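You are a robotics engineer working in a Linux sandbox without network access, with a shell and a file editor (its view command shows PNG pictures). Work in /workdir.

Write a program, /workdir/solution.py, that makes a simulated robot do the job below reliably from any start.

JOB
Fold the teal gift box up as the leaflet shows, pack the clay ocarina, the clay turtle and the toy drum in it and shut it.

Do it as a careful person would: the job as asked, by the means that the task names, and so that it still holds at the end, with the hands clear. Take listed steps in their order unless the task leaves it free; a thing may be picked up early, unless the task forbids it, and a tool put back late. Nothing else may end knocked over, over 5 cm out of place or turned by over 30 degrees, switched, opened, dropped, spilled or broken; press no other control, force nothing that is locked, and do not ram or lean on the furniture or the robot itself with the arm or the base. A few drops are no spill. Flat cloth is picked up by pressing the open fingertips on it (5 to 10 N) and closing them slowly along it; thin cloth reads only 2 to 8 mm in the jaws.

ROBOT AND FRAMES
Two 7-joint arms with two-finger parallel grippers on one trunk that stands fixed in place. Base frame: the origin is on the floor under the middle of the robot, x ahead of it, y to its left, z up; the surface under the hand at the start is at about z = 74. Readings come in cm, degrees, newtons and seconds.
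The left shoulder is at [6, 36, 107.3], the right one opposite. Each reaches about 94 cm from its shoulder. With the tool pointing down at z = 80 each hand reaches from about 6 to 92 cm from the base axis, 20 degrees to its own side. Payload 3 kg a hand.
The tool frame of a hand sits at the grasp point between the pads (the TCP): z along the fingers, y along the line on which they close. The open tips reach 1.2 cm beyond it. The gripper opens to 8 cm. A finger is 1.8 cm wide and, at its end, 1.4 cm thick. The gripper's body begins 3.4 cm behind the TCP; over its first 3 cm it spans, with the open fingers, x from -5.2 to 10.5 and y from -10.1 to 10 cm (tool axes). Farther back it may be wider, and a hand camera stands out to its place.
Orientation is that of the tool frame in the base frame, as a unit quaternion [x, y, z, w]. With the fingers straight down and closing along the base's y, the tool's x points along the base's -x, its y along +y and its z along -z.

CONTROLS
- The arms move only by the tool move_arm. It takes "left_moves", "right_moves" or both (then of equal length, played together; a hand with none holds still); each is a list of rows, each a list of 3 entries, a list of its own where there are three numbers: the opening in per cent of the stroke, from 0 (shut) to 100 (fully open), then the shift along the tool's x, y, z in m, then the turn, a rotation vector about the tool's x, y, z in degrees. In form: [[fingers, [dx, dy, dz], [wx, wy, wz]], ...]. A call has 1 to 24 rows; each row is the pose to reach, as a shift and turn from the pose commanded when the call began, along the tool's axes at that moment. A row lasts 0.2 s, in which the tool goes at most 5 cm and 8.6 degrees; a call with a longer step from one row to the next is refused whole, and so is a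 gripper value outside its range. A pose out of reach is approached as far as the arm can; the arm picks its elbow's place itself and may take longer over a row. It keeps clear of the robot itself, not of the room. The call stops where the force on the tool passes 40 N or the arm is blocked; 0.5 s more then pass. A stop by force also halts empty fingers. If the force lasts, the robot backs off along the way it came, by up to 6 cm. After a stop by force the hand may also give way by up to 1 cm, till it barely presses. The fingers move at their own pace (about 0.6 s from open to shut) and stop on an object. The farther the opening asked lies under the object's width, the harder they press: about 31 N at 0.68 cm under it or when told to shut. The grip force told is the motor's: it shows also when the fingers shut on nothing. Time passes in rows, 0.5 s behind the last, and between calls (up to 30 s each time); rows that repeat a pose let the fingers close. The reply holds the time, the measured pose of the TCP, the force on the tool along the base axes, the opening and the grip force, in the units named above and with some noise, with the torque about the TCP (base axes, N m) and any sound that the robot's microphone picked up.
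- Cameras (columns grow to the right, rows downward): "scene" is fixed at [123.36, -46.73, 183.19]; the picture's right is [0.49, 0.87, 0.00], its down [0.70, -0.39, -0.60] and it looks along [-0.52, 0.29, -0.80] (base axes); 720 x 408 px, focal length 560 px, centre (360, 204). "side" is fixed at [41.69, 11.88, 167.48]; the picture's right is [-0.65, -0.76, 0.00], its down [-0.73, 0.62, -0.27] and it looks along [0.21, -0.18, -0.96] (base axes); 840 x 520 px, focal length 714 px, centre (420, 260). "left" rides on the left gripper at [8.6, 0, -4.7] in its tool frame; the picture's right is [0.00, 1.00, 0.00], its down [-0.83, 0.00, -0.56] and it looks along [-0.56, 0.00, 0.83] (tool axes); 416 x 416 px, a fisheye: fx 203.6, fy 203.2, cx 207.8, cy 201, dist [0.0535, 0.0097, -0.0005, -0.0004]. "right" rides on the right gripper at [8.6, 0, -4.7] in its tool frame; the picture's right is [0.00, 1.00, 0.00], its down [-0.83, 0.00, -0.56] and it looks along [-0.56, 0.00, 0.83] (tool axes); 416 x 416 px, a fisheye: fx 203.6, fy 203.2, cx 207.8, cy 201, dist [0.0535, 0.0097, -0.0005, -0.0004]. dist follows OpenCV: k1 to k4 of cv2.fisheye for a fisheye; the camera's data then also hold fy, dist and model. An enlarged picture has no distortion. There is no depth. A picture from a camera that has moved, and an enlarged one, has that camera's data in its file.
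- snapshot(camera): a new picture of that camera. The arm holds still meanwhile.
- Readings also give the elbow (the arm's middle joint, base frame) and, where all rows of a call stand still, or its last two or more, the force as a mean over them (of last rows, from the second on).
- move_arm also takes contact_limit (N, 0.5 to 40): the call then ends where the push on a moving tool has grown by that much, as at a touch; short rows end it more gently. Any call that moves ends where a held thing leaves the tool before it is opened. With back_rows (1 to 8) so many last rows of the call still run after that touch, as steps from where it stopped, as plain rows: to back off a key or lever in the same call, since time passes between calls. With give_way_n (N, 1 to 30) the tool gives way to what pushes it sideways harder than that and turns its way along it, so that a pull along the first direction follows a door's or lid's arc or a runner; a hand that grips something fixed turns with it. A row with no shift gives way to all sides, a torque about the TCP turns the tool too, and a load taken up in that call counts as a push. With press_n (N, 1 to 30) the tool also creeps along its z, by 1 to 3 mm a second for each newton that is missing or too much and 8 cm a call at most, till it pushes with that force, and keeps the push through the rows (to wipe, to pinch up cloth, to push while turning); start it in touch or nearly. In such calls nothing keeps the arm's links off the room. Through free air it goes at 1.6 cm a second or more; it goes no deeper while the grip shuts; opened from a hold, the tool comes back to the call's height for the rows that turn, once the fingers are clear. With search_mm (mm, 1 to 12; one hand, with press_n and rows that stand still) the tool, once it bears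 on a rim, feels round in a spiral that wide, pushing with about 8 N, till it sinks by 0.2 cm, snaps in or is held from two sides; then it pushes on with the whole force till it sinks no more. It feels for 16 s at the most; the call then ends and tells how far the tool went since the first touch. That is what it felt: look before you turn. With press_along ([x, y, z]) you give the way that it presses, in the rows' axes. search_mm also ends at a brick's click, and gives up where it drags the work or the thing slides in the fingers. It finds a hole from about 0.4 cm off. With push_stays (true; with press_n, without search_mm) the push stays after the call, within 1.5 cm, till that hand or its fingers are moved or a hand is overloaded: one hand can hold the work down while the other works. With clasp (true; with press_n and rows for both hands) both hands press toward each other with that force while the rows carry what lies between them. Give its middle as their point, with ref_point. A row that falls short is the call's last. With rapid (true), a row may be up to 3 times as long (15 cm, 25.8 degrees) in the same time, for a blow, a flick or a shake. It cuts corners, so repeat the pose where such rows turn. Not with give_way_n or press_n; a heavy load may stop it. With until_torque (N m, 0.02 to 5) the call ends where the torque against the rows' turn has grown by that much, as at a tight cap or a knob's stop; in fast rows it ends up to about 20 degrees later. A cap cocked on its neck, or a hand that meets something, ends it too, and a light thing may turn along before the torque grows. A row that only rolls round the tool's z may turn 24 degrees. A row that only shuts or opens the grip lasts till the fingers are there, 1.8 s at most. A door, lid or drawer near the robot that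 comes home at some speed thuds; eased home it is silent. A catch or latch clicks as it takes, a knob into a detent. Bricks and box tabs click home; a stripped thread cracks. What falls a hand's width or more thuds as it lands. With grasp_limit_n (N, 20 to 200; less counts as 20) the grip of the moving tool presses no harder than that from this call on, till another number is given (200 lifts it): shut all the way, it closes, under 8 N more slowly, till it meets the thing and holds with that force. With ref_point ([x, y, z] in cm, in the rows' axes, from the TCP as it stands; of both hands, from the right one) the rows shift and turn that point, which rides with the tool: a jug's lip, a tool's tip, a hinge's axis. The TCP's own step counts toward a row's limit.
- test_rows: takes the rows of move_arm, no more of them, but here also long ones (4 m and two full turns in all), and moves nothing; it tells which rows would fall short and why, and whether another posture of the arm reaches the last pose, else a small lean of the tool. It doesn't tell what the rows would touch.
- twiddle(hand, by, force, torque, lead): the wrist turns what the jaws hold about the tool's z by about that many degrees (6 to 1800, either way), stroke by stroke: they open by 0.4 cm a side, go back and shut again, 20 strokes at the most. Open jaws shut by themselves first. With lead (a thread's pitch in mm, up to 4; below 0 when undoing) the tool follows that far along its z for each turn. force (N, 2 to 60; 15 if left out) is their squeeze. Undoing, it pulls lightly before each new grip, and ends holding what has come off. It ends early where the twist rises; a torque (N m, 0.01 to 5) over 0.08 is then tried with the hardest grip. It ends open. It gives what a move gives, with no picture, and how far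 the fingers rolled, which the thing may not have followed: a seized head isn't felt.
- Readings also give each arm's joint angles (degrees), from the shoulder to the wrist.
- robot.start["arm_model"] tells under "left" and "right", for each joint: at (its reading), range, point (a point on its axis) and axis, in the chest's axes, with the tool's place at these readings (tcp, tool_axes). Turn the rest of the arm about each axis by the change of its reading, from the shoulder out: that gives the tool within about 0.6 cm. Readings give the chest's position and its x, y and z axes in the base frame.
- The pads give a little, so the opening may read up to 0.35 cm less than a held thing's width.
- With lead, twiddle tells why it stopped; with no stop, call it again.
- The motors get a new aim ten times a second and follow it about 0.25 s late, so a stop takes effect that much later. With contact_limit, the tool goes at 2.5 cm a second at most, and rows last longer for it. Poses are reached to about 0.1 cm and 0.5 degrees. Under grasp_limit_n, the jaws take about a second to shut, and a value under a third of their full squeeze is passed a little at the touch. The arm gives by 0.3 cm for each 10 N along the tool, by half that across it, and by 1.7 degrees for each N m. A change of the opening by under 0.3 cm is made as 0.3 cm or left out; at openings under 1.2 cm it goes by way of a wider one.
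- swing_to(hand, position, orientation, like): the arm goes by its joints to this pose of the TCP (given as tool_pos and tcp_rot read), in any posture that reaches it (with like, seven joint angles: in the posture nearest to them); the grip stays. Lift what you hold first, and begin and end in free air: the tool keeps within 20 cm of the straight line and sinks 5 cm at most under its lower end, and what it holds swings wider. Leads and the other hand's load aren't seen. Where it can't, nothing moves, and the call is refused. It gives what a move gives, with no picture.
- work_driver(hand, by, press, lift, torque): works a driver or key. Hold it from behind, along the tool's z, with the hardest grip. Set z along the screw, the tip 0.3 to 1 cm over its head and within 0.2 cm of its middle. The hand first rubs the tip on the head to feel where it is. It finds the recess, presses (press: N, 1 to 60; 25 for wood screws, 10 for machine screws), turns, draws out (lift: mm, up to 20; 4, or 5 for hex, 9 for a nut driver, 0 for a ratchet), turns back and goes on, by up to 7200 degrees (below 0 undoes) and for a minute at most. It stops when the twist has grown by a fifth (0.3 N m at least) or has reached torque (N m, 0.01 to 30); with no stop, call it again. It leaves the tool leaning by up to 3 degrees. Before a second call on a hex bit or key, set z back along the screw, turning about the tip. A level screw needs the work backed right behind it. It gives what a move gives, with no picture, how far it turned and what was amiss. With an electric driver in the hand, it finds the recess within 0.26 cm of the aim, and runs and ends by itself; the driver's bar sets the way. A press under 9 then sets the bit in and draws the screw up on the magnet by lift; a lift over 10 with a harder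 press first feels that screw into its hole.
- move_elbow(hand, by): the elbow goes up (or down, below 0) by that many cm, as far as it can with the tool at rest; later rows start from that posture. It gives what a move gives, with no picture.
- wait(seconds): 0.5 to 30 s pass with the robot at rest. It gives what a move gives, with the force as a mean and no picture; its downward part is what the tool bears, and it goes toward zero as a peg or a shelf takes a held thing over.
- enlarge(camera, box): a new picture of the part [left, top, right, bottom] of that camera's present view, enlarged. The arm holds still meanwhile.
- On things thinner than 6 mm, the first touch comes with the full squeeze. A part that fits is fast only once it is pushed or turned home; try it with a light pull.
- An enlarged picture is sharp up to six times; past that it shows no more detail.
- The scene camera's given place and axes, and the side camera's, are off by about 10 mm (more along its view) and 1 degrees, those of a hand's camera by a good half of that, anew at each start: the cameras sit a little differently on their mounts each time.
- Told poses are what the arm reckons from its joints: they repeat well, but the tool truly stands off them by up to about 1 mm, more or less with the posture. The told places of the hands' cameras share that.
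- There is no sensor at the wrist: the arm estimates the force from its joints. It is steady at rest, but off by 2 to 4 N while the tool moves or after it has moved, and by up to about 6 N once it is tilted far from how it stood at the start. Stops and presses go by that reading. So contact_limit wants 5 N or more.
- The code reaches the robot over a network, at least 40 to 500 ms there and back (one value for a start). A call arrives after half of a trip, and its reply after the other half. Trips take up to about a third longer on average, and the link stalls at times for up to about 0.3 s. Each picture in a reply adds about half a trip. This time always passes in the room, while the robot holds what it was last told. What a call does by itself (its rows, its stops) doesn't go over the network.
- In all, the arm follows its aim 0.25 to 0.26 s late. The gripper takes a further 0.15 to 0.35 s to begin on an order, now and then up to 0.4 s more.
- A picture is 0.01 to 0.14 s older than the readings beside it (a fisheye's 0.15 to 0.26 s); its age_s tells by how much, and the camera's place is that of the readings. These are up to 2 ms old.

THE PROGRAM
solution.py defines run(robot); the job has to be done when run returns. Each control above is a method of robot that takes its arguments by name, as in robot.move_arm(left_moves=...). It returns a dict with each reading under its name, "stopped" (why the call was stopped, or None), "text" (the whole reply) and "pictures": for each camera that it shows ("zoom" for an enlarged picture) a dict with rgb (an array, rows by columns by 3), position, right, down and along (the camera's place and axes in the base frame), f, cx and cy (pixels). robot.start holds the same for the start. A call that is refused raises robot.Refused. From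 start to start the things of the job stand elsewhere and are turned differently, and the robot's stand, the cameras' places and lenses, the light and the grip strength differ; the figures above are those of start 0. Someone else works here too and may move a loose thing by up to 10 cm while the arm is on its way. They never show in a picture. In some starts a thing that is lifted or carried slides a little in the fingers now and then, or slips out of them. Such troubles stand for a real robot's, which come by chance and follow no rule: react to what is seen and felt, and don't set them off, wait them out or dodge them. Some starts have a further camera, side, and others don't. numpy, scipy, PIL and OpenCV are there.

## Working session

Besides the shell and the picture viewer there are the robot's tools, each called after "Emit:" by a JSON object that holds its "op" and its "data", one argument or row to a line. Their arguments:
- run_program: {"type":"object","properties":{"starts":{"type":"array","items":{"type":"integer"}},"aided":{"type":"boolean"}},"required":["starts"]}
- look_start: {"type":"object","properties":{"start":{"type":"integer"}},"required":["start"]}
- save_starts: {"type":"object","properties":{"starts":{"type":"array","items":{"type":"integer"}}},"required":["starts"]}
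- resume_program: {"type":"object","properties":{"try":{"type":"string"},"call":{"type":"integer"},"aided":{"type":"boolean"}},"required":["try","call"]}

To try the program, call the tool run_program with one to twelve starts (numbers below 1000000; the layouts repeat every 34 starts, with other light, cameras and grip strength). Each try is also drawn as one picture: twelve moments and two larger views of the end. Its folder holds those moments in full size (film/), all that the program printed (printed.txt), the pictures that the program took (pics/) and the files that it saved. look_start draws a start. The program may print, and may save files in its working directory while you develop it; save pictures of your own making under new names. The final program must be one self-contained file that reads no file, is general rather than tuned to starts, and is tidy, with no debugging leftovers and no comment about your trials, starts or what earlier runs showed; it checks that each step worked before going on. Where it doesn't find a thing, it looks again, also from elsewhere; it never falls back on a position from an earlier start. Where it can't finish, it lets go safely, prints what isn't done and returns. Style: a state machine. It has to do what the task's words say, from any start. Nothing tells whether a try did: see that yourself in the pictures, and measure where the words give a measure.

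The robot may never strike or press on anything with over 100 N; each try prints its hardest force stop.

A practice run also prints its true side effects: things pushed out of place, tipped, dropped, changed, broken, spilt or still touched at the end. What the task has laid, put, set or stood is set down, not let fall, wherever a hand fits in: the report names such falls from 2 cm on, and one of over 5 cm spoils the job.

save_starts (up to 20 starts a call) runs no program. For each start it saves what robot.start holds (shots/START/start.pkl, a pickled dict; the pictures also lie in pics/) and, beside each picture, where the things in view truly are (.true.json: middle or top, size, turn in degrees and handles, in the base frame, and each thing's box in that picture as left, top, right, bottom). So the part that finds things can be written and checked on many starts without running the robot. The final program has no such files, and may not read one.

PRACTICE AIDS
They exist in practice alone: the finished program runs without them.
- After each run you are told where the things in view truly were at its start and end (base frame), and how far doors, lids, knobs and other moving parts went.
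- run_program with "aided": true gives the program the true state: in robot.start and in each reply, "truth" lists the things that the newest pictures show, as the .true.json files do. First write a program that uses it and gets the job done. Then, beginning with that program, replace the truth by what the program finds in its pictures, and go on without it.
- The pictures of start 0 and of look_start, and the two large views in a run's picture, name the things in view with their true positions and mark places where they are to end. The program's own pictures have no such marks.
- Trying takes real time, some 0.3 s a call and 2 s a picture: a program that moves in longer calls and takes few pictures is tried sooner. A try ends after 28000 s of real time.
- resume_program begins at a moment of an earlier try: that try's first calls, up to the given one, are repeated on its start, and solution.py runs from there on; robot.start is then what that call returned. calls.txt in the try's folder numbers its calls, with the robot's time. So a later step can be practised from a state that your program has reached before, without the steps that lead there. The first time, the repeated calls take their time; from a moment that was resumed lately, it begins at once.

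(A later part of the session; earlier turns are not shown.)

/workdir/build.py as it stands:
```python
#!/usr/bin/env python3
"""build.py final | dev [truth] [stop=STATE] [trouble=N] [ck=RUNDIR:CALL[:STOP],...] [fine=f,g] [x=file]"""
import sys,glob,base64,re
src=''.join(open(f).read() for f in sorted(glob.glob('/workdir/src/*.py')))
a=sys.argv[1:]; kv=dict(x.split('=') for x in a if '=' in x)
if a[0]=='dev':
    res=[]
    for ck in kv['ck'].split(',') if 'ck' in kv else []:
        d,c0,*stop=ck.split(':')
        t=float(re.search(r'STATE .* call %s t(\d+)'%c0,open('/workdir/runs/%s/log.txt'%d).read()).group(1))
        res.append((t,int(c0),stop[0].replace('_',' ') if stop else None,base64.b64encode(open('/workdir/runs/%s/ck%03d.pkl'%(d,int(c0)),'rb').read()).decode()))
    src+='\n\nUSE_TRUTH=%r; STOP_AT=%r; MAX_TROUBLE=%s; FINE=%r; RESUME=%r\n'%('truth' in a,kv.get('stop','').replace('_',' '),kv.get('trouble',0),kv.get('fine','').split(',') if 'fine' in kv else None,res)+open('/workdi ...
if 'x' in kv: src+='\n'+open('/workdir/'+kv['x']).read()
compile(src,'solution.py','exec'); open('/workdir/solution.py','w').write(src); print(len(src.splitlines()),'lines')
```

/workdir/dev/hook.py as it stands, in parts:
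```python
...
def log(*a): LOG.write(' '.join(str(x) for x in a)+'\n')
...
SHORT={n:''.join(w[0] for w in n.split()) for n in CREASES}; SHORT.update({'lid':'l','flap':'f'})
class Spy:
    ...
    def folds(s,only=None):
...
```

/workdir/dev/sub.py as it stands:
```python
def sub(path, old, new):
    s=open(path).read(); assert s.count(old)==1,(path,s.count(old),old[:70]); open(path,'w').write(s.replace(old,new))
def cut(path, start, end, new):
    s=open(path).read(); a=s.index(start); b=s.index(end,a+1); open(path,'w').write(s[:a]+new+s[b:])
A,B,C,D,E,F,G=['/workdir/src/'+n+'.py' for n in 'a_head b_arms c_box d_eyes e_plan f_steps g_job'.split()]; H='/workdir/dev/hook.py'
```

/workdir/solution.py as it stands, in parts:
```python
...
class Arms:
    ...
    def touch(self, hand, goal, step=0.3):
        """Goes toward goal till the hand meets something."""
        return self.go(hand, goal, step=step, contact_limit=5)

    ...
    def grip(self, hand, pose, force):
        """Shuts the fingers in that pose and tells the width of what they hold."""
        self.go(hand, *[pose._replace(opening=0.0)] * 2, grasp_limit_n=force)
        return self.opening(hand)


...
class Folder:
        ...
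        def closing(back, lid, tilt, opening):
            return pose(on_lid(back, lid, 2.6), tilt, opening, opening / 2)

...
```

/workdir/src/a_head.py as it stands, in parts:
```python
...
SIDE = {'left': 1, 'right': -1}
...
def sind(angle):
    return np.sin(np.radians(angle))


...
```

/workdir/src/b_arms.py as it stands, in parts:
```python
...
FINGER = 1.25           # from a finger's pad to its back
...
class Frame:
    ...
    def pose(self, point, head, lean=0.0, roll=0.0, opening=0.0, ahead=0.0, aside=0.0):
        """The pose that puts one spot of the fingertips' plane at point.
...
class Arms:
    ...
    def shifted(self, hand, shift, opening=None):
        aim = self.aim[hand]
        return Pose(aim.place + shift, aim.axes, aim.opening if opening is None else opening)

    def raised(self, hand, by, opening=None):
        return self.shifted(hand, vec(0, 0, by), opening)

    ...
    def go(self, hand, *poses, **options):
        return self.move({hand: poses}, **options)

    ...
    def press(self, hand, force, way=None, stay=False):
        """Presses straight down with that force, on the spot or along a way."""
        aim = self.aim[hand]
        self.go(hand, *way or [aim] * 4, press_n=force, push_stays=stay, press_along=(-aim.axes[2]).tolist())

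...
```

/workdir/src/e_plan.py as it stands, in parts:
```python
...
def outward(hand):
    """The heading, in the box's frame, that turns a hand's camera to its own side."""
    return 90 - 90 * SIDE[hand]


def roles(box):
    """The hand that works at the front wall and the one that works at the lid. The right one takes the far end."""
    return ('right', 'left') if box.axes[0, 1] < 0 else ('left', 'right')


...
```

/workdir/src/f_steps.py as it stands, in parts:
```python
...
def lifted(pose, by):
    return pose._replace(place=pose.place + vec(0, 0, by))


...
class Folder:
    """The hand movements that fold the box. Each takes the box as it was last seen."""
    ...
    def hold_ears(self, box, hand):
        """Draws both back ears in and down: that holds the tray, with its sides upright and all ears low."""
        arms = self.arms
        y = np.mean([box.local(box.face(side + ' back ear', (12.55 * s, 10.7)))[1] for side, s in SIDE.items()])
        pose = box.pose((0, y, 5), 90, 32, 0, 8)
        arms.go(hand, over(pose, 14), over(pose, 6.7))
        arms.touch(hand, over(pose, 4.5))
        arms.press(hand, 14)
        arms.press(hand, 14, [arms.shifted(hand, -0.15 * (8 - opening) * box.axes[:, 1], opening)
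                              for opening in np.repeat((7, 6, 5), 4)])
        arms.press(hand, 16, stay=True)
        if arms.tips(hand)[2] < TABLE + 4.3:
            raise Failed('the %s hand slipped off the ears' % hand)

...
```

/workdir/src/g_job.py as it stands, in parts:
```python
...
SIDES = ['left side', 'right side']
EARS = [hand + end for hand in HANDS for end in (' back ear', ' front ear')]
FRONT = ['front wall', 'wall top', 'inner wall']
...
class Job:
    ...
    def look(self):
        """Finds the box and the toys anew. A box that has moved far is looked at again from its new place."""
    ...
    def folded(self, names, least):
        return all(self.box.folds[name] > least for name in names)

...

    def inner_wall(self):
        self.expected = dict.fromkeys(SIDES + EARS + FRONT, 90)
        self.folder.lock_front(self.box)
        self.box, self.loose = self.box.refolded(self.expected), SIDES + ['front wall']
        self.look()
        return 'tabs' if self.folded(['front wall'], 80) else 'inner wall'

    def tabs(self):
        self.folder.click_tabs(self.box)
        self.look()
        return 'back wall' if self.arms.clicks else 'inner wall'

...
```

```bash
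cd /workdir; cut -c1-200 runs/048_start60/log.txt
```

```text
STATE inner wall call 160 t353
  161 t355 lock_front/send  R(-3.07 -18.07 14.34|-1 2 -1|4.6) wt=35 fw=40
  162 t359 hold_ears/send  L(0.00 7.09 6.68|-2 0 1|8.0) 
  163 t361 touch/send*  L(-0.04 7.06 6.03|-2 0 1|8.0) 
  164 t362 press/send  L(-0.08 7.09 5.23|-0 0 3|8.0) box 1.2 -0.2 t0 ls=88
  165 t366 press/send  L(-0.18 6.60 4.44|-1 3 13|5.0) box 1.5 -0.3 t0 lbe=87 rbe=100 rs=92 rfe=89
  166 t367 press/send  L(-0.21 6.58 4.43|-0 3 15|4.9) box 1.5 -0.3 t0 
  167 t368 lock_front/send  R(-3.04 -18.04 7.33|-0 -1 0|4.6) box 1.5 -0.3 t0 
  168 t374 lock_front/send  R(-3.01 -6.56 5.95|-1 -2 3|4.5) box 1.5 -0.3 t0 lfe=90 iw=14 wt=72 fw=90
  169 t378 lock_front/send  R(-3.00 -6.22 1.68|-2 4 2|3.1) box 1.5 -0.3 t0 iw=51 wt=98
  170 t382 lock_front/send  R(-2.99 -6.86 1.47|-0 8 -1|2.2) box 1.5 -0.6 t0 lbe=85 rbe=96 iw=64
  171 t383 grip/send  R(-2.99 -6.86 1.47|-0 8 -1|2.2) box 1.5 -0.6 t0 
  172 t384 lock_front/send  R(-3.00 -6.91 1.70|2 -2 2|2.2) box 1.5 -0.6 t0 
  173 t388 lock_front/send  R(-3.01 -12.54 12.00|-2 4 -1|4.6) box 1.5 -0.6 t0 iw=38 wt=56 fw=50
  174 t389 lock_front/send  L(0.01 6.60 6.59|1 1 -0|5.0) box 1.6 -0.7 t0 rbe=85 rs=83 ls=82 lfe=84 rfe=85
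     resync left 0.85 0.0
## Trouble with inner wall: the inner wall does not lie against the front wall
  175 t391 let_go/send  L(0.02 6.63 8.59|-1 1 -1|5.0) R(-3.03 -12.52 14.02|1 3 0|4.6) box 1.6 -0.7 t0 
  176 t392 rise/send  L(1.86 6.66 16.02|-1 -0 -1|5.0) R(-4.91 -12.57 21.39|1 3 -1|4.6) box 1.6 -0.7 t0 
  177 t395 views_from/send  L(15.02 11.52 27.99|-4 -1 -1|7.8) R(-15.06 11.40 28.02|1 2 -1|8.0) box 1.6 -0.7 t0 
LOOK 179 (57.9 -11.3 89.8) mis 0.032 cpu 0.2 err -0.10 0.01 -0.2 ls=84/82 rs=84/83 fw=57/50 wt=48/56 iw=39/38
TOYS oca?(24.6 -31.5)e0.5 tur(27.5 -6.8)e0.5 dru(27.4 -6.6)e8.7
STATE inner wall call 179 t395
  180 t398 lock_front/send  R(-3.01 -10.78 11.96|-1 1 -0|8.0) 
  181 t402 hold_ears/send  L(-0.00 7.14 6.70|-1 3 0|7.8) 
  182 t404 touch/send*  L(-0.10 7.15 5.63|-2 0 2|8.0) 
  183 t406 press/send  L(-0.17 7.18 5.01|-3 2 6|7.9) box 0.6 -0.1 t0 lbe=80 rbe=90 rs=85 ls=91 lfe=88
  184 t409 press/send  L(0.16 6.73 4.82|4 3 14|5.1) box -0.4 -0.4 t0 lbe=83 rbe=92 rs=87
  185 t410 press/send  L(0.15 6.72 4.81|4 4 16|5.1) box -0.4 -0.4 t0 
  186 t412 lock_front/send  R(-3.03 -10.72 5.04|0 2 2|8.0) box -0.4 -0.4 t0 iw=44 wt=64 fw=44
  187 t416 lock_front/send  R(-3.00 -5.49 5.26|0 0 -0|4.8) box -0.5 -0.4 t1 rfe=89 iw=38 wt=56 fw=87
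  188 t420 lock_front/send  R(-3.04 -6.30 1.67|-0 3 3|3.2) box -0.5 -0.4 t0 iw=79 wt=73
  189 t424 lock_front/send  R(-3.03 -7.03 1.43|-1 2 -3|1.5) box -0.4 -0.5 t1 rbe=90 iw=96 wt=75
  190 t425 grip/send  R(-3.03 -7.03 1.43|-1 2 -2|1.5) box -0.4 -0.5 t1 
  191 t426 lock_front/send  R(-3.07 -7.07 1.73|-1 -5 2|1.4) box -0.5 -0.5 t2 iw=100
  192 t429 lock_front/send  R(-3.09 -12.51 12.08|-1 0 -1|4.6) box -0.5 -0.5 t1 iw=104 wt=71
  193 t430 lock_front/send  L(0.02 6.77 7.11|-0 1 -0|5.0) box -0.5 -0.5 t0 rbe=85
     resync left 0.71 0.0
## Trouble with inner wall: the inner wall does not lie against the front wall
  194 t432 let_go/send  L(-0.01 6.72 9.09|-3 -0 1|5.0) R(-3.04 -12.55 14.01|0 2 -2|4.6) box -0.5 -0.5 t0 
  195 t433 rise/send  L(1.76 6.76 15.91|-3 1 -0|5.0) R(-4.80 -12.54 20.87|-1 -0 -1|4.6) box -0.5 -0.5 t0 
  196 t436 views_from/send  L(14.99 11.37 28.01|-1 -1 2|8.0) R(-15.12 11.41 27.90|-1 1 -2|8.0) box -0.5 -0.5 t0 
LOOK 198 (58.4 -11.7 90.0) mis 0.024 cpu 0.3 err -0.12 0.00 0.0 ls=94/92 rs=90/89 fw=90/89 wt=88/71 iw=91/104
TOYS oca?(24.9 -31.0)e0.5 tur(27.9 -6.4)e0.5 dru(29.1 2.4)e0.1
STOPPED
END t436 lbe=83 rbe=85 rs=89 ls=92 rw=0 lw=0 lfe=90 rfe=90 bw=0 iw=104 l=-0 wt=71 fw=89
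```

```bash
cd /workdir && sed -n '/STATE inner wall call 160/,/LOOK 194/p' runs/043_start60/log.txt | cut -c1-170; sed -n '/STATE inner wall call 151/,/LOOK 168/p' runs/041_start36/log.txt | cut -c1-170
```

```text
STATE inner wall call 160 t352
  161 t356 lock_front/send  R(-2.86 -18.48 14.14|-2 3 -1|4.6) 
  162 t359 hold_ears/send  L(-0.02 7.11 6.94|-2 1 0|8.0) 
  163 t363 hold_ears/send  L(-0.03 6.52 5.22|1 1 7|5.1) rbe=91 lbe=91 rs=88 ls=86
  164 t364 press/send  L(-0.15 6.39 5.05|0 1 13|5.0) rbe=94 ls=88
  165 t366 lock_front/send  R(-2.83 -18.06 7.49|-1 1 0|4.6) fw=38
  166 t371 lock_front/send  R(-2.86 -7.91 7.50|-2 0 -1|4.6) rfe=89 lfe=89 fw=85 wt=60 iw=6
  167 t372 lock_front/send  R(-2.87 -7.03 7.17|-0 -1 2|4.6) fw=90
  168 t377 lock_front/send  R(-2.71 -6.93 2.31|-1 4 5|4.6) wt=98 iw=52
  169 t382 lock_front/send  R(-2.73 -6.73 2.29|-0 1 1|1.6) box -0.0 -0.3 t0 rbe=92 lbe=89 wt=80 iw=87
  170 t383 grip/send  R(-2.73 -6.74 2.29|-0 1 1|1.6) box -0.0 -0.3 t0 
  171 t386 lock_front/send  R(-2.86 -12.50 12.11|-1 3 1|4.6) box -0.0 -0.3 t0 fw=51 wt=54 iw=47
  172 t387 lock_front/send  L(0.03 6.44 6.89|-2 2 0|5.2) box 0.2 -0.4 t0 rbe=85 lbe=84 rs=83 ls=82 rfe=85 lfe=84
     resync left 1.17 0.0
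## Trouble with inner wall: the inner wall does not lie against the front wall
  173 t388 let_go/send  L(0.00 6.47 7.37|-3 1 0|6.2) R(-2.85 -12.50 12.61|-2 3 -2|5.6) box 0.2 -0.4 t0 
  174 t390 rise/send  L(0.07 6.49 16.05|1 1 0|6.2) R(-2.90 -12.53 21.24|-2 -0 -2|5.6) box 0.2 -0.4 t0 
  175 t393 views_from/send  L(14.98 11.42 28.08|-3 1 -0|8.0) R(-15.04 11.38 28.02|-2 3 -2|7.8) box 0.2 -0.4 t0 
LOOK 177 (57.6 -12.6 89.4) mis 0.036 cpu 0.3 err -0.18 0.04 0.4 ls=85/82 rs=83/83 fw=57/51 wt=49/54 iw=33/47
TOYS oca?(26.2 -31.5)e0.5 tur(28.9 -6.8)e0.5 dru(28.8 -6.7)e8.8
STATE inner wall call 177 t393
  178 t396 lock_front/send  R(-2.80 -18.49 14.19|-0 1 -2|4.6) 
     resync right 0.27 0.0
  179 t400 hold_ears/send  L(-0.08 7.25 7.03|-1 -0 -1|8.0) 
  180 t404 hold_ears/send  L(-0.09 6.59 5.25|0 2 7|5.1) rbe=90 lbe=91 rs=86 ls=89 lfe=86
  181 t405 press/send  L(-0.14 6.51 5.08|0 1 14|5.0) 
  182 t407 lock_front/send  R(-2.98 -18.11 7.30|-0 5 1|4.6) 
  183 t412 lock_front/send  R(-3.02 -7.91 7.29|0 0 1|4.6) box -0.3 0.0 t0 
  184 t413 lock_front/send  R(-3.02 -7.08 6.93|-0 2 -0|4.6) box -0.3 0.0 t0 
  185 t418 lock_front/send  R(-3.01 -7.20 2.12|-2 0 2|4.7) box -0.4 0.4 t0 rbe=98 lbe=101 rs=90 rfe=95 lfe=96 fw=10 wt=96 iw=69
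  186 t424 lock_front/send  R(-3.01 -6.78 2.08|-0 5 -0|1.0) box -0.4 0.4 t0 rfe=89 lfe=89 fw=3 wt=89 iw=79
  187 t425 grip/send  R(-2.90 -6.73 2.06|1 5 0|0.3) box -0.4 0.2 t0 rbe=94 lbe=99 iw=82
  188 t428 lock_front/send  R(-3.05 -12.61 11.95|-2 3 -2|4.6) box -0.4 0.2 t0 fw=24 wt=55 iw=47
  189 t429 lock_front/send  L(0.01 6.60 6.97|-0 2 1|5.2) box -0.4 0.2 t0 rbe=85 lbe=84 rs=83 ls=82 rfe=85 lfe=84
     resync left 1.12 0.0
## Trouble with inner wall: the inner wall does not lie against the front wall
  190 t430 let_go/send  L(0.03 6.60 7.47|-1 2 0|6.2) R(-3.04 -12.60 12.42|-1 1 -2|5.6) box -0.4 0.2 t0 
  191 t432 rise/send  L(-0.02 6.64 16.07|-1 0 2|6.2) R(-3.10 -12.58 21.00|-2 3 -2|5.6) box -0.4 0.2 t0 
  192 t435 views_from/send  L(14.98 11.40 28.05|-3 -0 2|7.9) R(-15.18 11.25 27.84|1 0 -1|7.8) box -0.4 0.2 t0 
     resync right 0.28 0.0
LOOK 194 (57.5 -12.9 90.3) mis 0.037 cpu 0.3 err -0.12 0.08 0.3 ls=84/82 rs=84/83 fw=61/24 wt=64/55 iw=57/47
STATE inner wall call 151 t345
  152 t350 way/send  L(9.45 2.00 3.70|0 2 1|0.0) R(-9.66 2.11 3.72|1 2 -1|0.0) box -0.6 -0.0 t0 ls=73
  153 t352 way/send  L(8.48 1.98 3.69|5 -0 1|0.0) R(-8.62 2.10 3.74|-4 1 -2|0.0) rs=92 rfe=88 ls=92 lfe=88
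  154 t355 way/send  L(10.55 1.97 12.97|0 1 0|0.0) R(-10.31 1.98 12.87|1 0 -0|0.0) rs=82 rfe=85 ls=76 lfe=83
  155 t358 lock_front/send  L(7.93 3.94 14.09|0 -0 1|5.0) R(-2.74 -18.60 13.81|1 1 -2|4.6) 
     resync right 0.33 0.0
  156 t361 lock_front/send  L(7.89 3.95 3.42|-0 0 2|5.0) 
  157 t363 grip/send  L(7.80 3.96 3.45|0 0 1|0.3) ls=88
  158 t364 lock_front/send  R(-3.11 -17.98 7.38|2 0 0|4.6) 
  159 t370 lock_front/send  R(-3.09 -7.82 7.41|2 -1 0|4.6) rfe=92 fw=84 wt=63 iw=7 lfe=89
  160 t371 lock_front/send  R(-3.09 -7.06 7.13|2 -0 1|4.6) rfe=98 fw=88
  161 t375 lock_front/send  R(-3.03 -6.96 2.21|2 0 1|4.6) rs=90 rfe=90 wt=94 iw=55
  162 t380 lock_front/send*  R(-3.12 -6.73 2.19|2 -0 -1|1.2) wt=77 iw=102 stopped in row 14 (right hand): the held thing left the tool; the commanded pose is now the meas
## Trouble with inner wall: stopped in row 14 (right hand): the held thing left the tool; the commanded pose is now the measured one
  163 t381 let_go/send  L(7.82 3.99 3.91|1 0 1|1.3) R(-3.10 -6.75 2.74|2 -0 -3|2.2) 
  164 t383 rise/send  L(7.83 4.07 17.15|0 1 -1|1.3) R(-3.14 -6.65 16.01|2 1 -1|2.2) 
  165 t386 views_from/send  L(15.07 11.38 28.13|-0 -0 1|8.0) R(-15.04 11.33 27.97|1 1 -1|8.0) 
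  166 t389 swing left [79.3, -22.8, -42.6, 142.1, -18.4, 56.6, -40.7] [33.1, -16.6, 1.9, 142.8, 0.8, 53.7, -55.6] 
LOOK 168 (53.0 -4.0 90.2) mis 0.032 cpu 0.3 err 0.00 0.03 0.2 ls=91/89 rs=90/89 fw=89/90 wt=100/77 iw=88/102
```

```bash
cd /workdir && cat > dev/x6.py <<'EOF'
def lock_front(self, box):
    arms, (hand, other) = self.arms, roles(box)
    s = SIDE[hand]; spy=arms.robot
    def show(t):
        f=spy.folds(); log('      >>',t,'open %.2f grip %.0f'%(arms.opening(hand),arms.reply[hand+'_grasp_force']),' '.join('%s=%.1f'%(SHORT[n],f[n]) for n in FRONT+SIDES+['left front ear','right front ear']))
    def leading(y, z, opening=4.6, tilt=0.0):
        return box.pose((3 * s, y, z), outward(hand), 2, -s * tilt, opening, aside=s * (opening / 2 + FINGER))
    def pinching(opening, z, tilt=0.0):
        return box.pose((3 * s, -6.83 - z * sind(tilt), z), outward(hand), 2, -s * tilt, opening)
    keys = (-14.5, 7.3), (-11, 7.6), (-9, 8), (-6, 7.9), (-3.5, 7), (-3, 5.8)
    arms.go(hand, lifted(leading(*keys[0]), 7))
    self.hold_ears(box, other)
    arms.go(hand, leading(*keys[0]))
    arms.go(hand, *[leading(*key) for key in keys[1:]], step=0.6, turn=3); show('swept')
    arms.go(hand, leading(-2.8, 4.5, 4.2), leading(-3, 3.2, 4.2), leading(-3.2, 1.4, 4.2), step=0.3, contact_limit=28); show('down')
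    for o,z in ((3.4,1.45),(2.8,1.5),(2.3,1.6),(1.9,1.7),(1.5,1.75),(1.1,1.8),(0,1.8)):
        arms.go(hand,*[pinching(o,z)]*3,grasp_limit_n=40); show(o)
    if arms.opening(hand)>1.15:
        for z,t in ((2.1,0),(2.1,8),(1.8,0),(1.8,-6),(1.8,0)):
            arms.go(hand,*[pinching(0,z,t)]*3,grasp_limit_n=40); show((z,t))
    arms.go(hand, *[arms.aim[hand]._replace(opening=4.6)] * 3, leading(-3.3, 8), leading(-9, 12)); show('left')
    arms.go(other, arms.raised(other, 3), step=1); show('free')
Folder.lock_front=lock_front
EOF
PYTHONPATH=dev python3 - <<'EOF'
from sub import *
sub(F,"""        arms.press(hand, 14)
        arms.press(hand, 14, [arms.shifted(hand, -0.15 * (8 - opening) * box.axes[:, 1], opening)
                              for opening in np.repeat((7, 6, 5), 4)])
""","""        arms.press(hand, 14, [arms.raised(hand, 0, opening) for opening in np.repeat((7.3, 6.6, 5.8, 5), 4)])
""")
cut(G,"    def inner_wall(","    def tabs(",'''    def inner_wall(self):
        self.loose = SIDES + FRONT
        self.expected = dict.fromkeys(SIDES + EARS + FRONT, 90)
        self.folder.lock_front(self.box)
        self.look()
        return 'tabs' if self.folded(['front wall'], 80) else 'inner wall'

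''')
EOF
./build.py dev trouble=1 ck=043_start60:160:back_wall x=dev/x6.py
```

```text
1615 lines
```

Emit:
{"op": "resume_program", "data": {
  "try": "043_start60",
  "call": 160,
  "aided": true
}}

```text
start 60: the program ran to its end; ended at 572 s after 109 calls; force stops 0; side effects: none; picture: runs/049_start60/film.png
truly, at the start (base frame, cm): teal gift box middle [69.2, -2.0, 74.1], turned 93.0 degrees; clay ocarina middle [89.9, 13.2, 75.1], turned 107.0 degrees; teal gift box inside top [69.0, -2.0, 74.3], turned 93.0 degrees; clay turtle middle [64.6, 16.7, 75.1], turned 131.0 degrees; toy drum middle [56.0, 17.5, 75.1], turned -102.0 degrees; leaflet middle [65.0, 32.3, 87.3], turned 0.0 degrees; teal gift box left back ear middle [60.0, -12.7, 74.1], turned to 0.0 degrees (shut 90.0, open 0.0); teal gift box left lid wing middle [50.4, -12.0, 74.1], turned to 0.0 degrees (shut 90.0, open 0.0); teal gift box left side middle [69.7, -12.2, 74.1], turned to -0.0 degrees (shut 90.0, open 0.0); teal gift box right lid wing middle [49.5, 6.2, 74.1], turned to 0.0 degrees (shut 90.0, open 0.0); teal gift box back wall middle [59.5, -2.5, 74.1], turned to -0.0 degrees (shut 90.0, open 0.0); teal gift box lid middle [50.3, -2.9, 74.1], turned to 0.0 degrees (shut 90.0, open 0.0); teal gift box right back ear middle [59.0, 7.7, 74.1], turned to 0.0 degrees (shut 90.0, open 0.0); teal gift box left front ear middle [79.4, -11.7, 74.1], turned to -0.0 degrees (shut 90.0, open 0.0); teal gift box lid flap middle [41.5, -3.3, 74.1], turned to 0.0 degrees (shut 90.0, open 0.0); teal gift box right side middle [68.7, 8.2, 74.1], turned to -0.0 degrees (shut 90.0, open 0.0)
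truly, at the end (base frame, cm): teal gift box middle [57.6, -13.2, 74.2], turned 89.0 degrees; clay ocarina middle [89.9, 13.2, 75.1], turned 107.0 degrees; teal gift box inside top [57.4, -13.2, 74.3], turned 89.0 degrees; clay turtle middle [64.6, 16.7, 75.1], turned 131.0 degrees; toy drum middle [56.0, 17.5, 75.1], turned -102.0 degrees; teal gift box right back ear middle [50.5, -7.9, 77.1], turned to 83.9 degrees (shut 90.0, open 0.0); teal gift box left back ear middle [50.4, -18.3, 77.0], turned to 84.8 degrees (shut 90.0, open 0.0); teal gift box right side middle [57.6, -5.2, 76.7], turned to 81.5 degrees (shut 90.0, open 0.0); teal gift box left side middle [57.5, -21.2, 76.7], turned to 82.6 degrees (shut 90.0, open 0.0); teal gift box right lid wing middle [38.4, -3.9, 74.2], turned to 0.4 degrees (shut 90.0, open 0.0); teal gift box left lid wing middle [38.2, -22.2, 74.2], turned to 0.0 degrees (shut 90.0, open 0.0); teal gift box right front ear middle [64.7, -8.2, 77.1], turned to 84.1 degrees (shut 90.0, open 0.0); teal gift box left front ear middle [64.6, -18.4, 77.1], turned to 84.7 degrees (shut 90.0, open 0.0); teal gift box back wall middle [47.8, -13.1, 74.2], turned to 0.2 degrees (shut 90.0, open 0.0); teal gift box lid middle [38.6, -13.0, 74.2], turned to -0.3 degrees (shut 90.0, open 0.0); teal gift box inner wall middle [69.1, -13.4, 78.1], turned to 58.4 degrees (shut 90.0, open 0.0)
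truly, parts that move: teal gift box left back ear turns from 90 (shut) to 0 (open) degrees: 0 at the start, 0 to 103.6 on the way, 84.8 at the end; teal gift box left lid wing turns from 90 (shut) to 0 (open) degrees: 0 at the start, 0 to 0 on the way, 0 at the end; teal gift box left side turns from 90 (shut) to 0 (open) degrees: -0 at the start, -0 to 92 on the way, 82.6 at the end; teal gift box right lid wing turns from 90 (shut) to 0 (open) degrees: 0 at the start, 0 to 0.4 on the way, 0.4 at the end; teal gift box back wall turns from 90 (shut) to 0 (open) degrees: -0 at the start, -1 to 2.7 on the way, 0.2 at the end; teal gift box lid turns from 90 (shut) to 0 (open) degrees: 0 at the start, -0.4 to 0 on the way, -0.3 at the end; teal gift box right back ear turns from 90 (shut) to 0 (open) degrees: 0 at the start, 0 to 104.8 on the way, 83.9 at the end; teal gift box left front ear turns from 90 (shut) to 0 (open) degrees: -0 at the start, -0 to 90.8 on the way, 84.7 at the end
```

```bash
cd /workdir; cut -c1-170 runs/049_start60/log.txt
```

```text
STATE inner wall call 160 t353
  161 t355 lock_front/send  R(-3.05 -18.05 14.43|-1 2 -2|4.6) wt=35 fw=40
  162 t359 hold_ears/send  L(0.02 7.10 6.68|-2 1 1|8.0) 
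  163 t361 touch/send*  L(-0.09 7.13 5.94|-2 0 1|8.0) ls=75
  164 t366 press/send  L(-0.07 7.01 4.71|0 -0 14|4.9) box 0.4 -0.1 t0 rbe=87 rs=92 ls=92 lfe=88 rfe=88
  165 t368 press/send  L(-0.07 7.00 4.70|1 0 16|4.9) box 0.4 -0.1 t0 
  166 t369 lock_front/send  R(-3.01 -18.00 7.36|-1 2 1|4.6) box 0.4 -0.1 t0 
  167 t375 lock_front/send  R(-3.01 -6.58 6.00|-1 -1 2|4.5) box 0.4 -0.1 t0 iw=13 wt=70 fw=90
      >> swept open 4.52 grip 0 fw=90.0 wt=70.5 iw=13.2 ls=92.0 rs=92.0 lfe=89.6 rfe=89.6
  168 t379 lock_front/send  R(-2.99 -6.38 1.47|0 3 2|4.3) box 0.4 -0.1 t0 iw=51 wt=98
      >> down open 4.28 grip 1 fw=89.8 wt=97.8 iw=51.1 ls=91.5 rs=91.5 lfe=89.6 rfe=89.6
  169 t380 lock_front/send  R(-2.99 -6.64 1.39|0 3 -1|3.5) box 0.4 -0.1 t0 iw=60
      >> 3.4 open 3.46 grip 2 fw=89.8 wt=97.7 iw=59.6 ls=91.5 rs=91.5 lfe=89.6 rfe=89.6
  170 t382 lock_front/send  R(-2.97 -6.62 1.46|-1 2 -1|2.8) box 0.4 -0.4 t0 lbe=83 rbe=83
      >> 2.8 open 2.82 grip 1 fw=89.7 wt=97.4 iw=60.6 ls=91.5 rs=91.6 lfe=89.6 rfe=89.6
  171 t383 lock_front/send  R(-2.95 -6.64 1.53|-1 6 -0|2.4) box 0.4 -0.5 t0 
      >> 2.3 open 2.42 grip 2 fw=89.6 wt=97.4 iw=61.1 ls=91.5 rs=91.6 lfe=89.6 rfe=89.6
  172 t385 lock_front/send  R(-2.98 -6.67 1.68|0 5 0|2.3) box 0.3 -0.5 t1 iw=64
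      >> 1.9 open 2.26 grip 12 fw=89.1 wt=95.5 iw=64.3 ls=91.5 rs=91.5 lfe=89.6 rfe=89.6
  173 t386 lock_front/send  R(-2.99 -6.77 1.83|1 4 1|2.1) box 0.3 -0.5 t1 iw=73 wt=90
      >> 1.5 open 2.06 grip 17 fw=88.8 wt=89.6 iw=73.2 ls=91.5 rs=91.5 lfe=89.6 rfe=89.6
  174 t387 lock_front/send  R(-3.00 -6.82 1.88|1 3 0|1.9) box 0.3 -0.5 t2 iw=80 wt=85
      >> 1.1 open 1.92 grip 18 fw=88.7 wt=85.2 iw=79.7 ls=91.5 rs=91.5 lfe=89.6 rfe=89.6
  175 t389 lock_front/send  R(-3.00 -6.83 1.89|0 2 0|1.9) box 0.3 -0.5 t2 
      >> 0 open 1.88 grip 17 fw=88.7 wt=84.4 iw=81.0 ls=91.5 rs=91.6 lfe=89.6 rfe=89.6
  176 t390 lock_front/send  R(-3.01 -6.83 2.15|-1 0 -3|1.8) box 0.3 -0.5 t3 
      >> (2.1, 0) open 1.82 grip 16 fw=88.7 wt=83.3 iw=82.7 ls=91.5 rs=91.6 lfe=89.6 rfe=89.6
  177 t391 lock_front/send  R(-3.05 -6.93 2.05|-2 6 -2|1.7) box 0.3 -0.5 t2 iw=85
      >> (2.1, 8) open 1.72 grip 14 fw=88.7 wt=81.7 iw=85.2 ls=91.5 rs=91.6 lfe=89.6 rfe=89.6
  178 t392 lock_front/send  R(-3.05 -6.96 2.08|-0 -4 1|1.7) box 0.3 -0.5 t2 
      >> (1.8, 0) open 1.70 grip 22 fw=88.8 wt=80.7 iw=86.6 ls=91.5 rs=91.6 lfe=89.6 rfe=89.6
  179 t394 lock_front/send  R(-3.07 -6.98 2.26|-1 -9 3|1.8) box 0.3 -0.5 t2 iw=92 wt=76
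      >> (1.8, -6) open 1.76 grip 21 fw=90.5 wt=75.7 iw=92.2 ls=91.5 rs=91.6 lfe=90.8 rfe=90.8
  180 t396 lock_front/send  R(-3.10 -7.03 2.01|1 -3 -0|0.9) box 0.3 -0.3 t1 lbe=85 rbe=85 iw=110 wt=70
      >> (1.8, 0) open 0.92 grip 21 fw=90.3 wt=69.6 iw=110.4 ls=91.5 rs=91.6 lfe=89.8 rfe=89.8
  181 t398 lock_front/send  R(-3.05 -12.56 12.02|-0 3 -2|4.6) box 0.2 -0.3 t0 
      >> left open 4.62 grip 0 fw=89.8 wt=69.5 iw=108.6 ls=91.5 rs=91.8 lfe=89.6 rfe=89.6
  182 t400 lock_front/send  L(-0.02 7.14 6.77|-0 0 -1|5.0) box 0.4 -0.3 t0 
     resync left 0.94 0.0
      >> free open 4.62 grip 0 fw=89.7 wt=69.9 iw=107.5 ls=90.8 rs=91.7 lfe=89.6 rfe=89.6
  183 t401 rise/send  L(2.33 7.16 16.00|-1 3 -1|5.0) R(-5.36 -12.58 21.23|-1 3 -1|4.6) box 0.4 -0.3 t0 
  184 t404 views_from/send  L(15.00 11.37 28.04|-3 -0 2|7.8) R(-15.11 11.34 27.99|0 2 -1|8.0) box 0.4 -0.3 t0 
  185 t406 swing right [9.5, -22.1, 1.8, 147.8, 1.1, 54.4, -79.1] [-3.7, -22.8, 15.0, 147.8, 7.0, 54.3, -83.6] 
LOOK 187 (57.5 -12.5 89.2) mis 0.027 cpu 0.3 err -0.12 -0.01 0.2 ls=93/91 rs=92/92 fw=91/90 wt=82/70 iw=91/108
TOYS oca?(26.1 -31.6)e0.5 tur(28.8 -6.9)e0.5 dru(28.7 -6.7)e8.7
STATE tabs call 187 t406
  188 t411 click_tabs/send  R(-4.02 -6.75 6.28|-3 3 -0|0.0) 
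  189 t413 touch/send*  R(-4.02 -6.76 5.58|-1 3 2|0.0) 
  190 t414 press/send  R(-4.03 -6.91 5.55|-3 6 16|0.0) box -0.1 -0.0 t1 
  191 t415 click_tabs/send  R(-4.05 -6.74 7.77|-2 1 -2|0.0) 
     resync right 0.80 0.0
  192 t418 click_tabs/send  R(4.03 -6.73 6.28|-2 2 1|0.0) 
  193 t420 touch/send*  R(4.10 -6.71 5.61|-2 0 1|0.0) 
  194 t421 press/send  R(4.12 -6.90 5.56|-2 4 15|0.0) box -0.1 -0.0 t2 
  195 t422 click_tabs/send  R(4.03 -6.71 7.75|-1 1 -2|0.0) 
     resync right 0.83 0.0
  196 t423 rise/send  L(14.98 11.75 30.01|-2 -0 1|7.8) R(1.99 -6.74 15.99|-1 1 0|0.0) 
  197 t427 views_from/send  L(15.03 11.34 28.02|-3 -0 -0|7.8) R(-14.98 11.43 27.93|-1 1 -1|8.0) 
LOOK 199 (57.5 -12.5 89.3) mis 0.024 cpu 0.2 err -0.11 0.01 0.3 ls=93/90 rs=92/92 fw=91/90 wt=77/70 iw=93/107
TOYS oca?(26.1 -31.6)e0.5 tur(28.8 -6.9)e0.5 dru(28.7 -6.8)e8.7
STATE inner wall call 199 t427
  200 t430 lock_front/send  R(-3.00 -18.02 14.20|-2 -1 -1|4.6) 
  201 t434 hold_ears/send  L(0.05 6.76 6.74|-3 1 -0|7.8) 
  202 t436 touch/send*  L(-0.02 6.71 5.23|-0 0 1|8.0) 
  203 t442 press/send  L(-0.05 6.62 4.89|1 -0 13|5.0) lbe=91 rbe=90
  204 t443 press/send  L(-0.05 6.66 4.88|-0 -2 15|5.0) 
  205 t445 lock_front/send  R(-3.02 -18.08 7.22|-1 0 -1|4.6) 
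  206 t450 lock_front/send  R(-2.95 -6.50 5.68|-2 1 -1|4.6) 
      >> swept open 4.60 grip 0 fw=89.6 wt=70.1 iw=105.6 ls=91.8 rs=91.8 lfe=89.6 rfe=89.6
  207 t454 lock_front/send  R(-2.97 -6.57 1.33|1 3 -2|4.3) 
      >> down open 4.30 grip 0 fw=89.5 wt=70.1 iw=105.4 ls=91.8 rs=91.8 lfe=89.6 rfe=89.6
  208 t455 lock_front/send  R(-2.98 -6.81 1.39|1 3 -3|3.4) 
      >> 3.4 open 3.40 grip 0 fw=89.5 wt=70.1 iw=105.3 ls=91.8 rs=91.8 lfe=89.6 rfe=89.6
  209 t457 lock_front/send  R(-2.97 -6.80 1.41|1 3 -3|2.8) 
      >> 2.8 open 2.80 grip 0 fw=89.5 wt=70.1 iw=104.9 ls=91.8 rs=91.8 lfe=89.6 rfe=89.6
  210 t458 lock_front/send  R(-3.02 -6.79 1.50|1 6 -3|2.4) iw=97
      >> 2.3 open 2.36 grip 1 fw=88.9 wt=71.3 iw=97.4 ls=91.7 rs=91.7 lfe=89.6 rfe=89.6
  211 t460 lock_front/send  R(-2.96 -6.78 1.62|2 6 -3|1.9) iw=100
      >> 1.9 open 1.90 grip 0 fw=89.2 wt=71.7 iw=99.6 ls=91.7 rs=91.7 lfe=89.6 rfe=89.6
  212 t461 lock_front/send  R(-3.00 -6.77 1.60|2 7 -3|1.6) 
      >> 1.5 open 1.56 grip 2 fw=89.4 wt=72.0 iw=101.6 ls=91.7 rs=91.7 lfe=89.6 rfe=89.6
  213 t462 lock_front/send  R(-2.99 -6.74 1.71|-0 6 -1|1.3) 
      >> 1.1 open 1.32 grip 8 fw=89.4 wt=71.7 iw=102.3 ls=91.7 rs=91.7 lfe=89.6 rfe=89.6
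  214 t464 lock_front/send  R(-3.04 -6.89 1.77|-1 0 1|0.9) iw=110
      >> 0 open 0.92 grip 21 fw=90.0 wt=69.7 iw=110.3 ls=91.7 rs=91.7 lfe=89.6 rfe=89.6
  215 t467 lock_front/send  R(-3.03 -12.46 11.93|-2 2 -3|4.6) iw=85
      >> left open 4.62 grip 0 fw=88.2 wt=69.2 iw=84.8 ls=91.8 rs=91.8 lfe=89.6 rfe=89.6
  216 t468 lock_front/send  L(0.09 6.71 7.08|0 2 1|5.0) lbe=84 rbe=85 rs=85 ls=85 lfe=85 rfe=85 iw=61 wt=54 fw=52
     resync left 0.80 0.0
      >> free open 4.62 grip 0 fw=51.9 wt=53.6 iw=60.8 ls=85.4 rs=85.3 lfe=85.0 rfe=85.3
  217 t470 rise/send  L(2.32 6.79 16.02|-1 2 -1|5.0) R(-5.23 -12.55 20.86|2 2 -3|4.6) 
  218 t473 views_from/send  L(14.95 11.47 28.05|-4 -1 1|8.0) R(-14.98 11.42 27.85|1 1 -1|8.0) 
LOOK 220 (57.7 -12.3 89.2) mis 0.028 cpu 0.3 err -0.07 0.15 0.2 ls=88/85 rs=87/85 fw=57/52 wt=72/54 iw=89/61
TOYS oca?(26.0 -31.3)e0.5 tur(28.6 -6.6)e0.5 dru(28.5 -6.5)e8.7
STATE inner wall call 220 t473
  221 t476 lock_front/send  R(-2.97 -17.95 14.12|-2 2 -3|4.6) 
  222 t480 hold_ears/send  L(-0.05 6.83 6.74|-1 3 1|8.0) 
  223 t483 touch/send*  L(-0.12 6.84 5.22|-1 1 -1|8.0) lbe=89 rbe=91 rs=88 ls=88
  224 t488 press/send  L(-0.09 6.78 4.77|2 2 14|5.0) box -0.8 0.1 t0 lbe=93 ls=92 lfe=89
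  225 t489 press/send  L(-0.09 6.77 4.76|1 1 16|5.0) box -0.8 0.1 t0 
  226 t491 lock_front/send  R(-2.96 -18.03 7.29|-2 -0 -1|4.6) box -0.8 0.1 t0 
  227 t496 lock_front/send  R(-2.98 -6.53 5.70|-1 0 -0|4.6) box -0.8 0.1 t0 
      >> swept open 4.60 grip 0 fw=50.8 wt=53.6 iw=60.8 ls=92.0 rs=89.5 lfe=88.6 rfe=86.9
  228 t500 lock_front/send*  R(-2.91 -7.53 4.07|0 2 -0|5.1) box -0.8 0.1 t0 iw=56 wt=68 fw=33
      >> down open 5.12 grip 2 fw=32.6 wt=68.5 iw=55.7 ls=92.0 rs=90.9 lfe=88.6 rfe=87.0
  229 t502 lock_front/send  R(-3.00 -6.79 1.44|0 -1 2|3.4) box -1.0 0.8 t0 lbe=104 rbe=103 rfe=89 iw=82 wt=90 fw=2
      >> 3.4 open 3.44 grip 1 fw=1.9 wt=90.3 iw=81.5 ls=92.0 rs=92.0 lfe=89.1 rfe=89.1
  230 t503 lock_front/send  R(-2.99 -6.78 1.41|0 -0 1|2.9) box -1.0 0.8 t0 iw=84
      >> 2.8 open 2.88 grip 1 fw=2.0 wt=89.5 iw=83.7 ls=92.0 rs=92.0 lfe=89.1 rfe=89.1
  231 t504 lock_front/send  R(-3.03 -6.82 1.50|1 1 1|2.3) box -1.0 0.8 t0 iw=86 wt=87
      >> 2.3 open 2.26 grip 0 fw=3.6 wt=86.9 iw=86.2 ls=92.0 rs=91.9 lfe=89.1 rfe=89.1
  232 t506 lock_front/send  R(-3.01 -6.78 1.56|0 2 1|1.9) box -1.0 0.8 t0 
      >> 1.9 open 1.88 grip 0 fw=4.4 wt=85.4 iw=87.2 ls=92.0 rs=91.9 lfe=89.1 rfe=89.1
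  233 t507 lock_front/send  R(-3.03 -6.69 1.61|-1 4 0|1.6) box -1.0 0.8 t0 iw=90 wt=82
      >> 1.5 open 1.56 grip 2 fw=3.0 wt=82.3 iw=89.6 ls=92.0 rs=92.0 lfe=89.1 rfe=88.3
  234 t509 lock_front/send  R(-3.02 -6.70 1.67|0 6 -0|1.2) box -1.0 0.8 t0 wt=79
      >> 1.1 open 1.20 grip 1 fw=1.0 wt=79.2 iw=91.5 ls=92.0 rs=91.2 lfe=89.1 rfe=87.2
  235 t510 lock_front/send  R(-2.92 -6.67 1.73|1 6 1|0.3) box -1.0 0.2 t0 lbe=98 rbe=95 iw=94 fw=8
      >> 0 open 0.28 grip 21 fw=7.6 wt=77.9 iw=93.7 ls=92.0 rs=90.5 lfe=89.1 rfe=88.8
  236 t513 lock_front/send  R(-3.04 -12.49 11.86|-1 1 -1|4.6) box -1.0 0.2 t0 rfe=85 iw=62 wt=57 fw=15
      >> left open 4.58 grip 0 fw=15.2 wt=56.8 iw=62.4 ls=92.0 rs=90.9 lfe=89.1 rfe=84.7
  237 t514 lock_front/send  L(-0.03 6.83 6.83|-1 1 -2|5.0) box -0.8 0.2 t0 lbe=84 rbe=85 rs=82 ls=82 lfe=84
     resync left 0.92 0.0
      >> free open 4.58 grip 0 fw=15.3 wt=56.8 iw=62.4 ls=81.5 rs=82.5 lfe=84.3 rfe=84.7
  238 t516 rise/send  L(2.28 6.87 16.00|0 0 1|5.0) R(-5.37 -12.66 20.96|-1 2 -2|4.6) box -0.8 0.2 t0 
  239 t519 views_from/send  L(15.02 11.41 28.07|-2 1 2|7.8) R(-15.03 11.23 27.96|-1 1 -3|8.0) box -0.8 0.2 t0 
  240 t520 swing left [36.6, -1.7, 2.7, 126.4, 0.2, 55.2, -51.5] [36.6, -1.6, 2.7, 126.4, 0.2, 55.2, -51.4] 
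LOOK 242 (57.6 -13.0 89.4) mis 0.038 cpu 0.3 err -0.11 0.07 0.4 ls=84/82 rs=84/82 fw=20/15 wt=66/57 iw=133/62
TOYS oca?(26.5 -31.6)e0.5 tur(29.3 -7.0)e0.5 dru(29.2 -6.8)e8.8
STATE inner wall call 242 t520
  243 t523 lock_front/send  R(-3.01 -18.06 14.05|-0 3 -0|4.6) 
     resync right 0.25 0.0
  244 t528 hold_ears/send  L(-0.03 6.81 6.74|-1 2 2|7.8) 
  245 t529 touch/send*  L(-0.06 6.78 5.82|-3 2 4|8.0) 
  246 t534 press/send  L(0.12 6.67 5.04|2 1 14|5.1) lbe=86 rbe=89 rs=92 ls=92
  247 t536 press/send  L(0.11 6.68 5.03|3 0 16|5.1) 
  248 t537 lock_front/send  R(-3.07 -17.95 7.34|-1 1 1|4.6) fw=2
  249 t543 lock_front/send  R(-3.02 -6.48 5.88|-0 2 1|4.6) 
      >> swept open 4.56 grip 0 fw=2.2 wt=56.6 iw=62.3 ls=91.9 rs=91.8 lfe=84.1 rfe=84.4
  250 t547 lock_front/send  R(-3.01 -6.61 2.14|-2 5 16|4.2) iw=86 wt=25 fw=-0
      >> down open 4.16 grip 0 fw=-0.4 wt=25.1 iw=86.3 ls=92.0 rs=92.0 lfe=84.0 rfe=84.3
  251 t548 lock_front/send  R(-3.00 -6.82 2.09|-2 6 13|3.2) iw=90
      >> 3.4 open 3.24 grip 0 fw=-0.4 wt=24.4 iw=89.7 ls=92.0 rs=92.0 lfe=84.0 rfe=84.3
  252 t549 lock_front/send  R(-3.01 -6.76 2.03|-2 5 9|2.8) wt=29
      >> 2.8 open 2.76 grip 0 fw=-0.2 wt=28.8 iw=88.5 ls=92.0 rs=92.0 lfe=84.0 rfe=84.3
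  253 t551 lock_front/send  R(-3.00 -6.74 1.62|-2 2 -1|2.2) iw=62 wt=42
      >> 2.3 open 2.24 grip 0 fw=0.5 wt=42.5 iw=62.2 ls=92.0 rs=91.9 lfe=84.0 rfe=84.4
  254 t552 lock_front/send  R(-2.98 -6.71 1.76|-1 3 -2|1.8) 
      >> 1.9 open 1.84 grip 0 fw=0.5 wt=42.5 iw=62.2 ls=92.0 rs=91.9 lfe=84.0 rfe=84.4
  255 t553 lock_front/send  R(-2.97 -6.71 1.78|-1 2 -2|1.6) 
      >> 1.5 open 1.56 grip 0 fw=0.5 wt=42.5 iw=62.2 ls=92.0 rs=91.9 lfe=84.0 rfe=84.6
  256 t555 lock_front/send  R(-3.05 -6.75 1.85|-1 2 -3|1.1) rfe=87
      >> 1.1 open 1.06 grip 0 fw=0.8 wt=42.5 iw=62.2 ls=92.0 rs=92.0 lfe=84.0 rfe=87.3
  257 t556 lock_front/send  R(-3.03 -6.81 1.88|-1 1 -0|0.3) rfe=90
      >> 0 open 0.28 grip 21 fw=0.9 wt=42.5 iw=62.2 ls=92.0 rs=92.0 lfe=84.0 rfe=90.1
  258 t559 lock_front/send  R(-3.01 -12.52 12.05|-0 2 -3|4.6) iw=58
      >> left open 4.62 grip 0 fw=0.8 wt=42.5 iw=58.4 ls=92.0 rs=92.0 lfe=84.0 rfe=90.1
  259 t560 lock_front/send  L(0.03 6.83 7.26|-1 2 -0|5.0) rbe=85 rs=83 ls=82 rfe=85 fw=13
     resync left 0.79 0.0
      >> free open 4.62 grip 0 fw=12.6 wt=42.6 iw=58.4 ls=81.5 rs=82.6 lfe=84.1 rfe=84.7
  260 t561 rise/send  L(2.20 6.84 16.01|-1 1 -2|5.0) R(-5.17 -12.54 20.72|2 1 -2|4.6) 
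  261 t565 views_from/send  L(14.99 11.35 28.04|-2 -1 1|8.0) R(-14.98 11.31 28.15|0 0 -2|8.0) 
  262 t566 swing left [38.8, -1.1, 1.2, 125.8, 0.2, 55.4, -50.6] [38.8, -1.1, 1.2, 125.8, 0.2, 55.3, -50.5] 
LOOK 264 (57.7 -13.1 89.5) mis 0.033 cpu 0.3 err -0.09 0.09 0.5 ls=84/82 rs=83/83 fw=31/13 wt=9/43 iw=159/58
TOYS oca?(26.6 -31.5)e0.5 tur(29.4 -6.9)e0.5 dru(29.3 -6.7)e8.7
  265 t569 let_go/send  L(15.13 11.46 30.01|-2 1 -1|8.0) R(-14.81 11.52 30.15|-0 2 -2|8.0) 
  266 t571 views_from/send  L(15.03 8.90 28.00|-1 -2 1|8.0) R(-14.90 8.94 28.24|-1 1 -2|8.0) 
     resync right 0.26 0.0
  267 t572 swing left [37.7, 2.3, 0.6, 121.7, 0.1, 56.1, -52.1] [37.7, 2.3, 0.6, 121.7, 0.1, 56.1, -52.1] 
LOOK 269 (57.6 -13.1 89.5) mis 0.030 cpu 0.1 err -0.05 0.01 0.5 ls=84/82 rs=84/83 fw=19/13 wt=11/43 iw=163/58
TOYS oca?(26.6 -31.6)e0.5 tur(29.4 -6.9)e0.5 dru(29.3 -6.9)e8.8
STOPPED
END t572 lbe=84 rbe=85 rs=83 ls=82 rw=0 lw=0 lfe=84 rfe=85 bw=0 iw=58 l=-0 wt=43 fw=13 f=-0
```

```bash
cd /workdir
PYTHONPATH=dev python3 - <<'EOF'
from sub import *
cut('/workdir/dev/x6.py',"    arms.go(hand, leading(-2.8, 4.5, 4.2)","    arms.go(hand, *[arms.aim[hand]._replace(opening=4.6)]",'''    arms.go(hand, leading(-2.8, 4.5, 4.2), leading(-3, 3.2, 4.2), leading(-3.1, 1.25, 4.2), step=0.3, contact_limit=28); show('down')
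    arms.go(hand,*[pinching(o,1.25) for o in np.repeat((3.4,2.6,1.8),3)],grasp_limit_n=40); show('1.8')
    arms.grip(hand,pinching(0,1.25),40); show('grip')
    for _ in range(4):
        if arms.opening(hand)<1.1: break
        arms.go(hand,*[pinching(0,1.25,t) for t in (-3,-6,-6,-3,0,3,3,0,0)],grasp_limit_n=40); show('wiggle')
    arms.go(hand,*[pinching(1.6,1.25)]*4); show('loose')
    arms.touch(hand,pinching(1.6,0.2),step=0.15); show('touch')
    arms.press(hand,8); show('press')
    arms.press(hand,8,[arms.raised(hand,0,0)]*8); show('press shut')
    arms.press(hand,20); show('press 20')
    arms.press(hand,20,[arms.raised(hand,0,2)]*6); show('press open')
    arms.go(hand,arms.raised(hand,2)); show('up')
''')
EOF
./build.py dev trouble=1 ck=043_start60:160:tabs x=dev/x6.py; sed -i "s/^Folder.lock_front=lock_front/Folder.lock_front=lock_front; VISITS['inner wall']=1/" solution.py
```

```text
1622 lines
```

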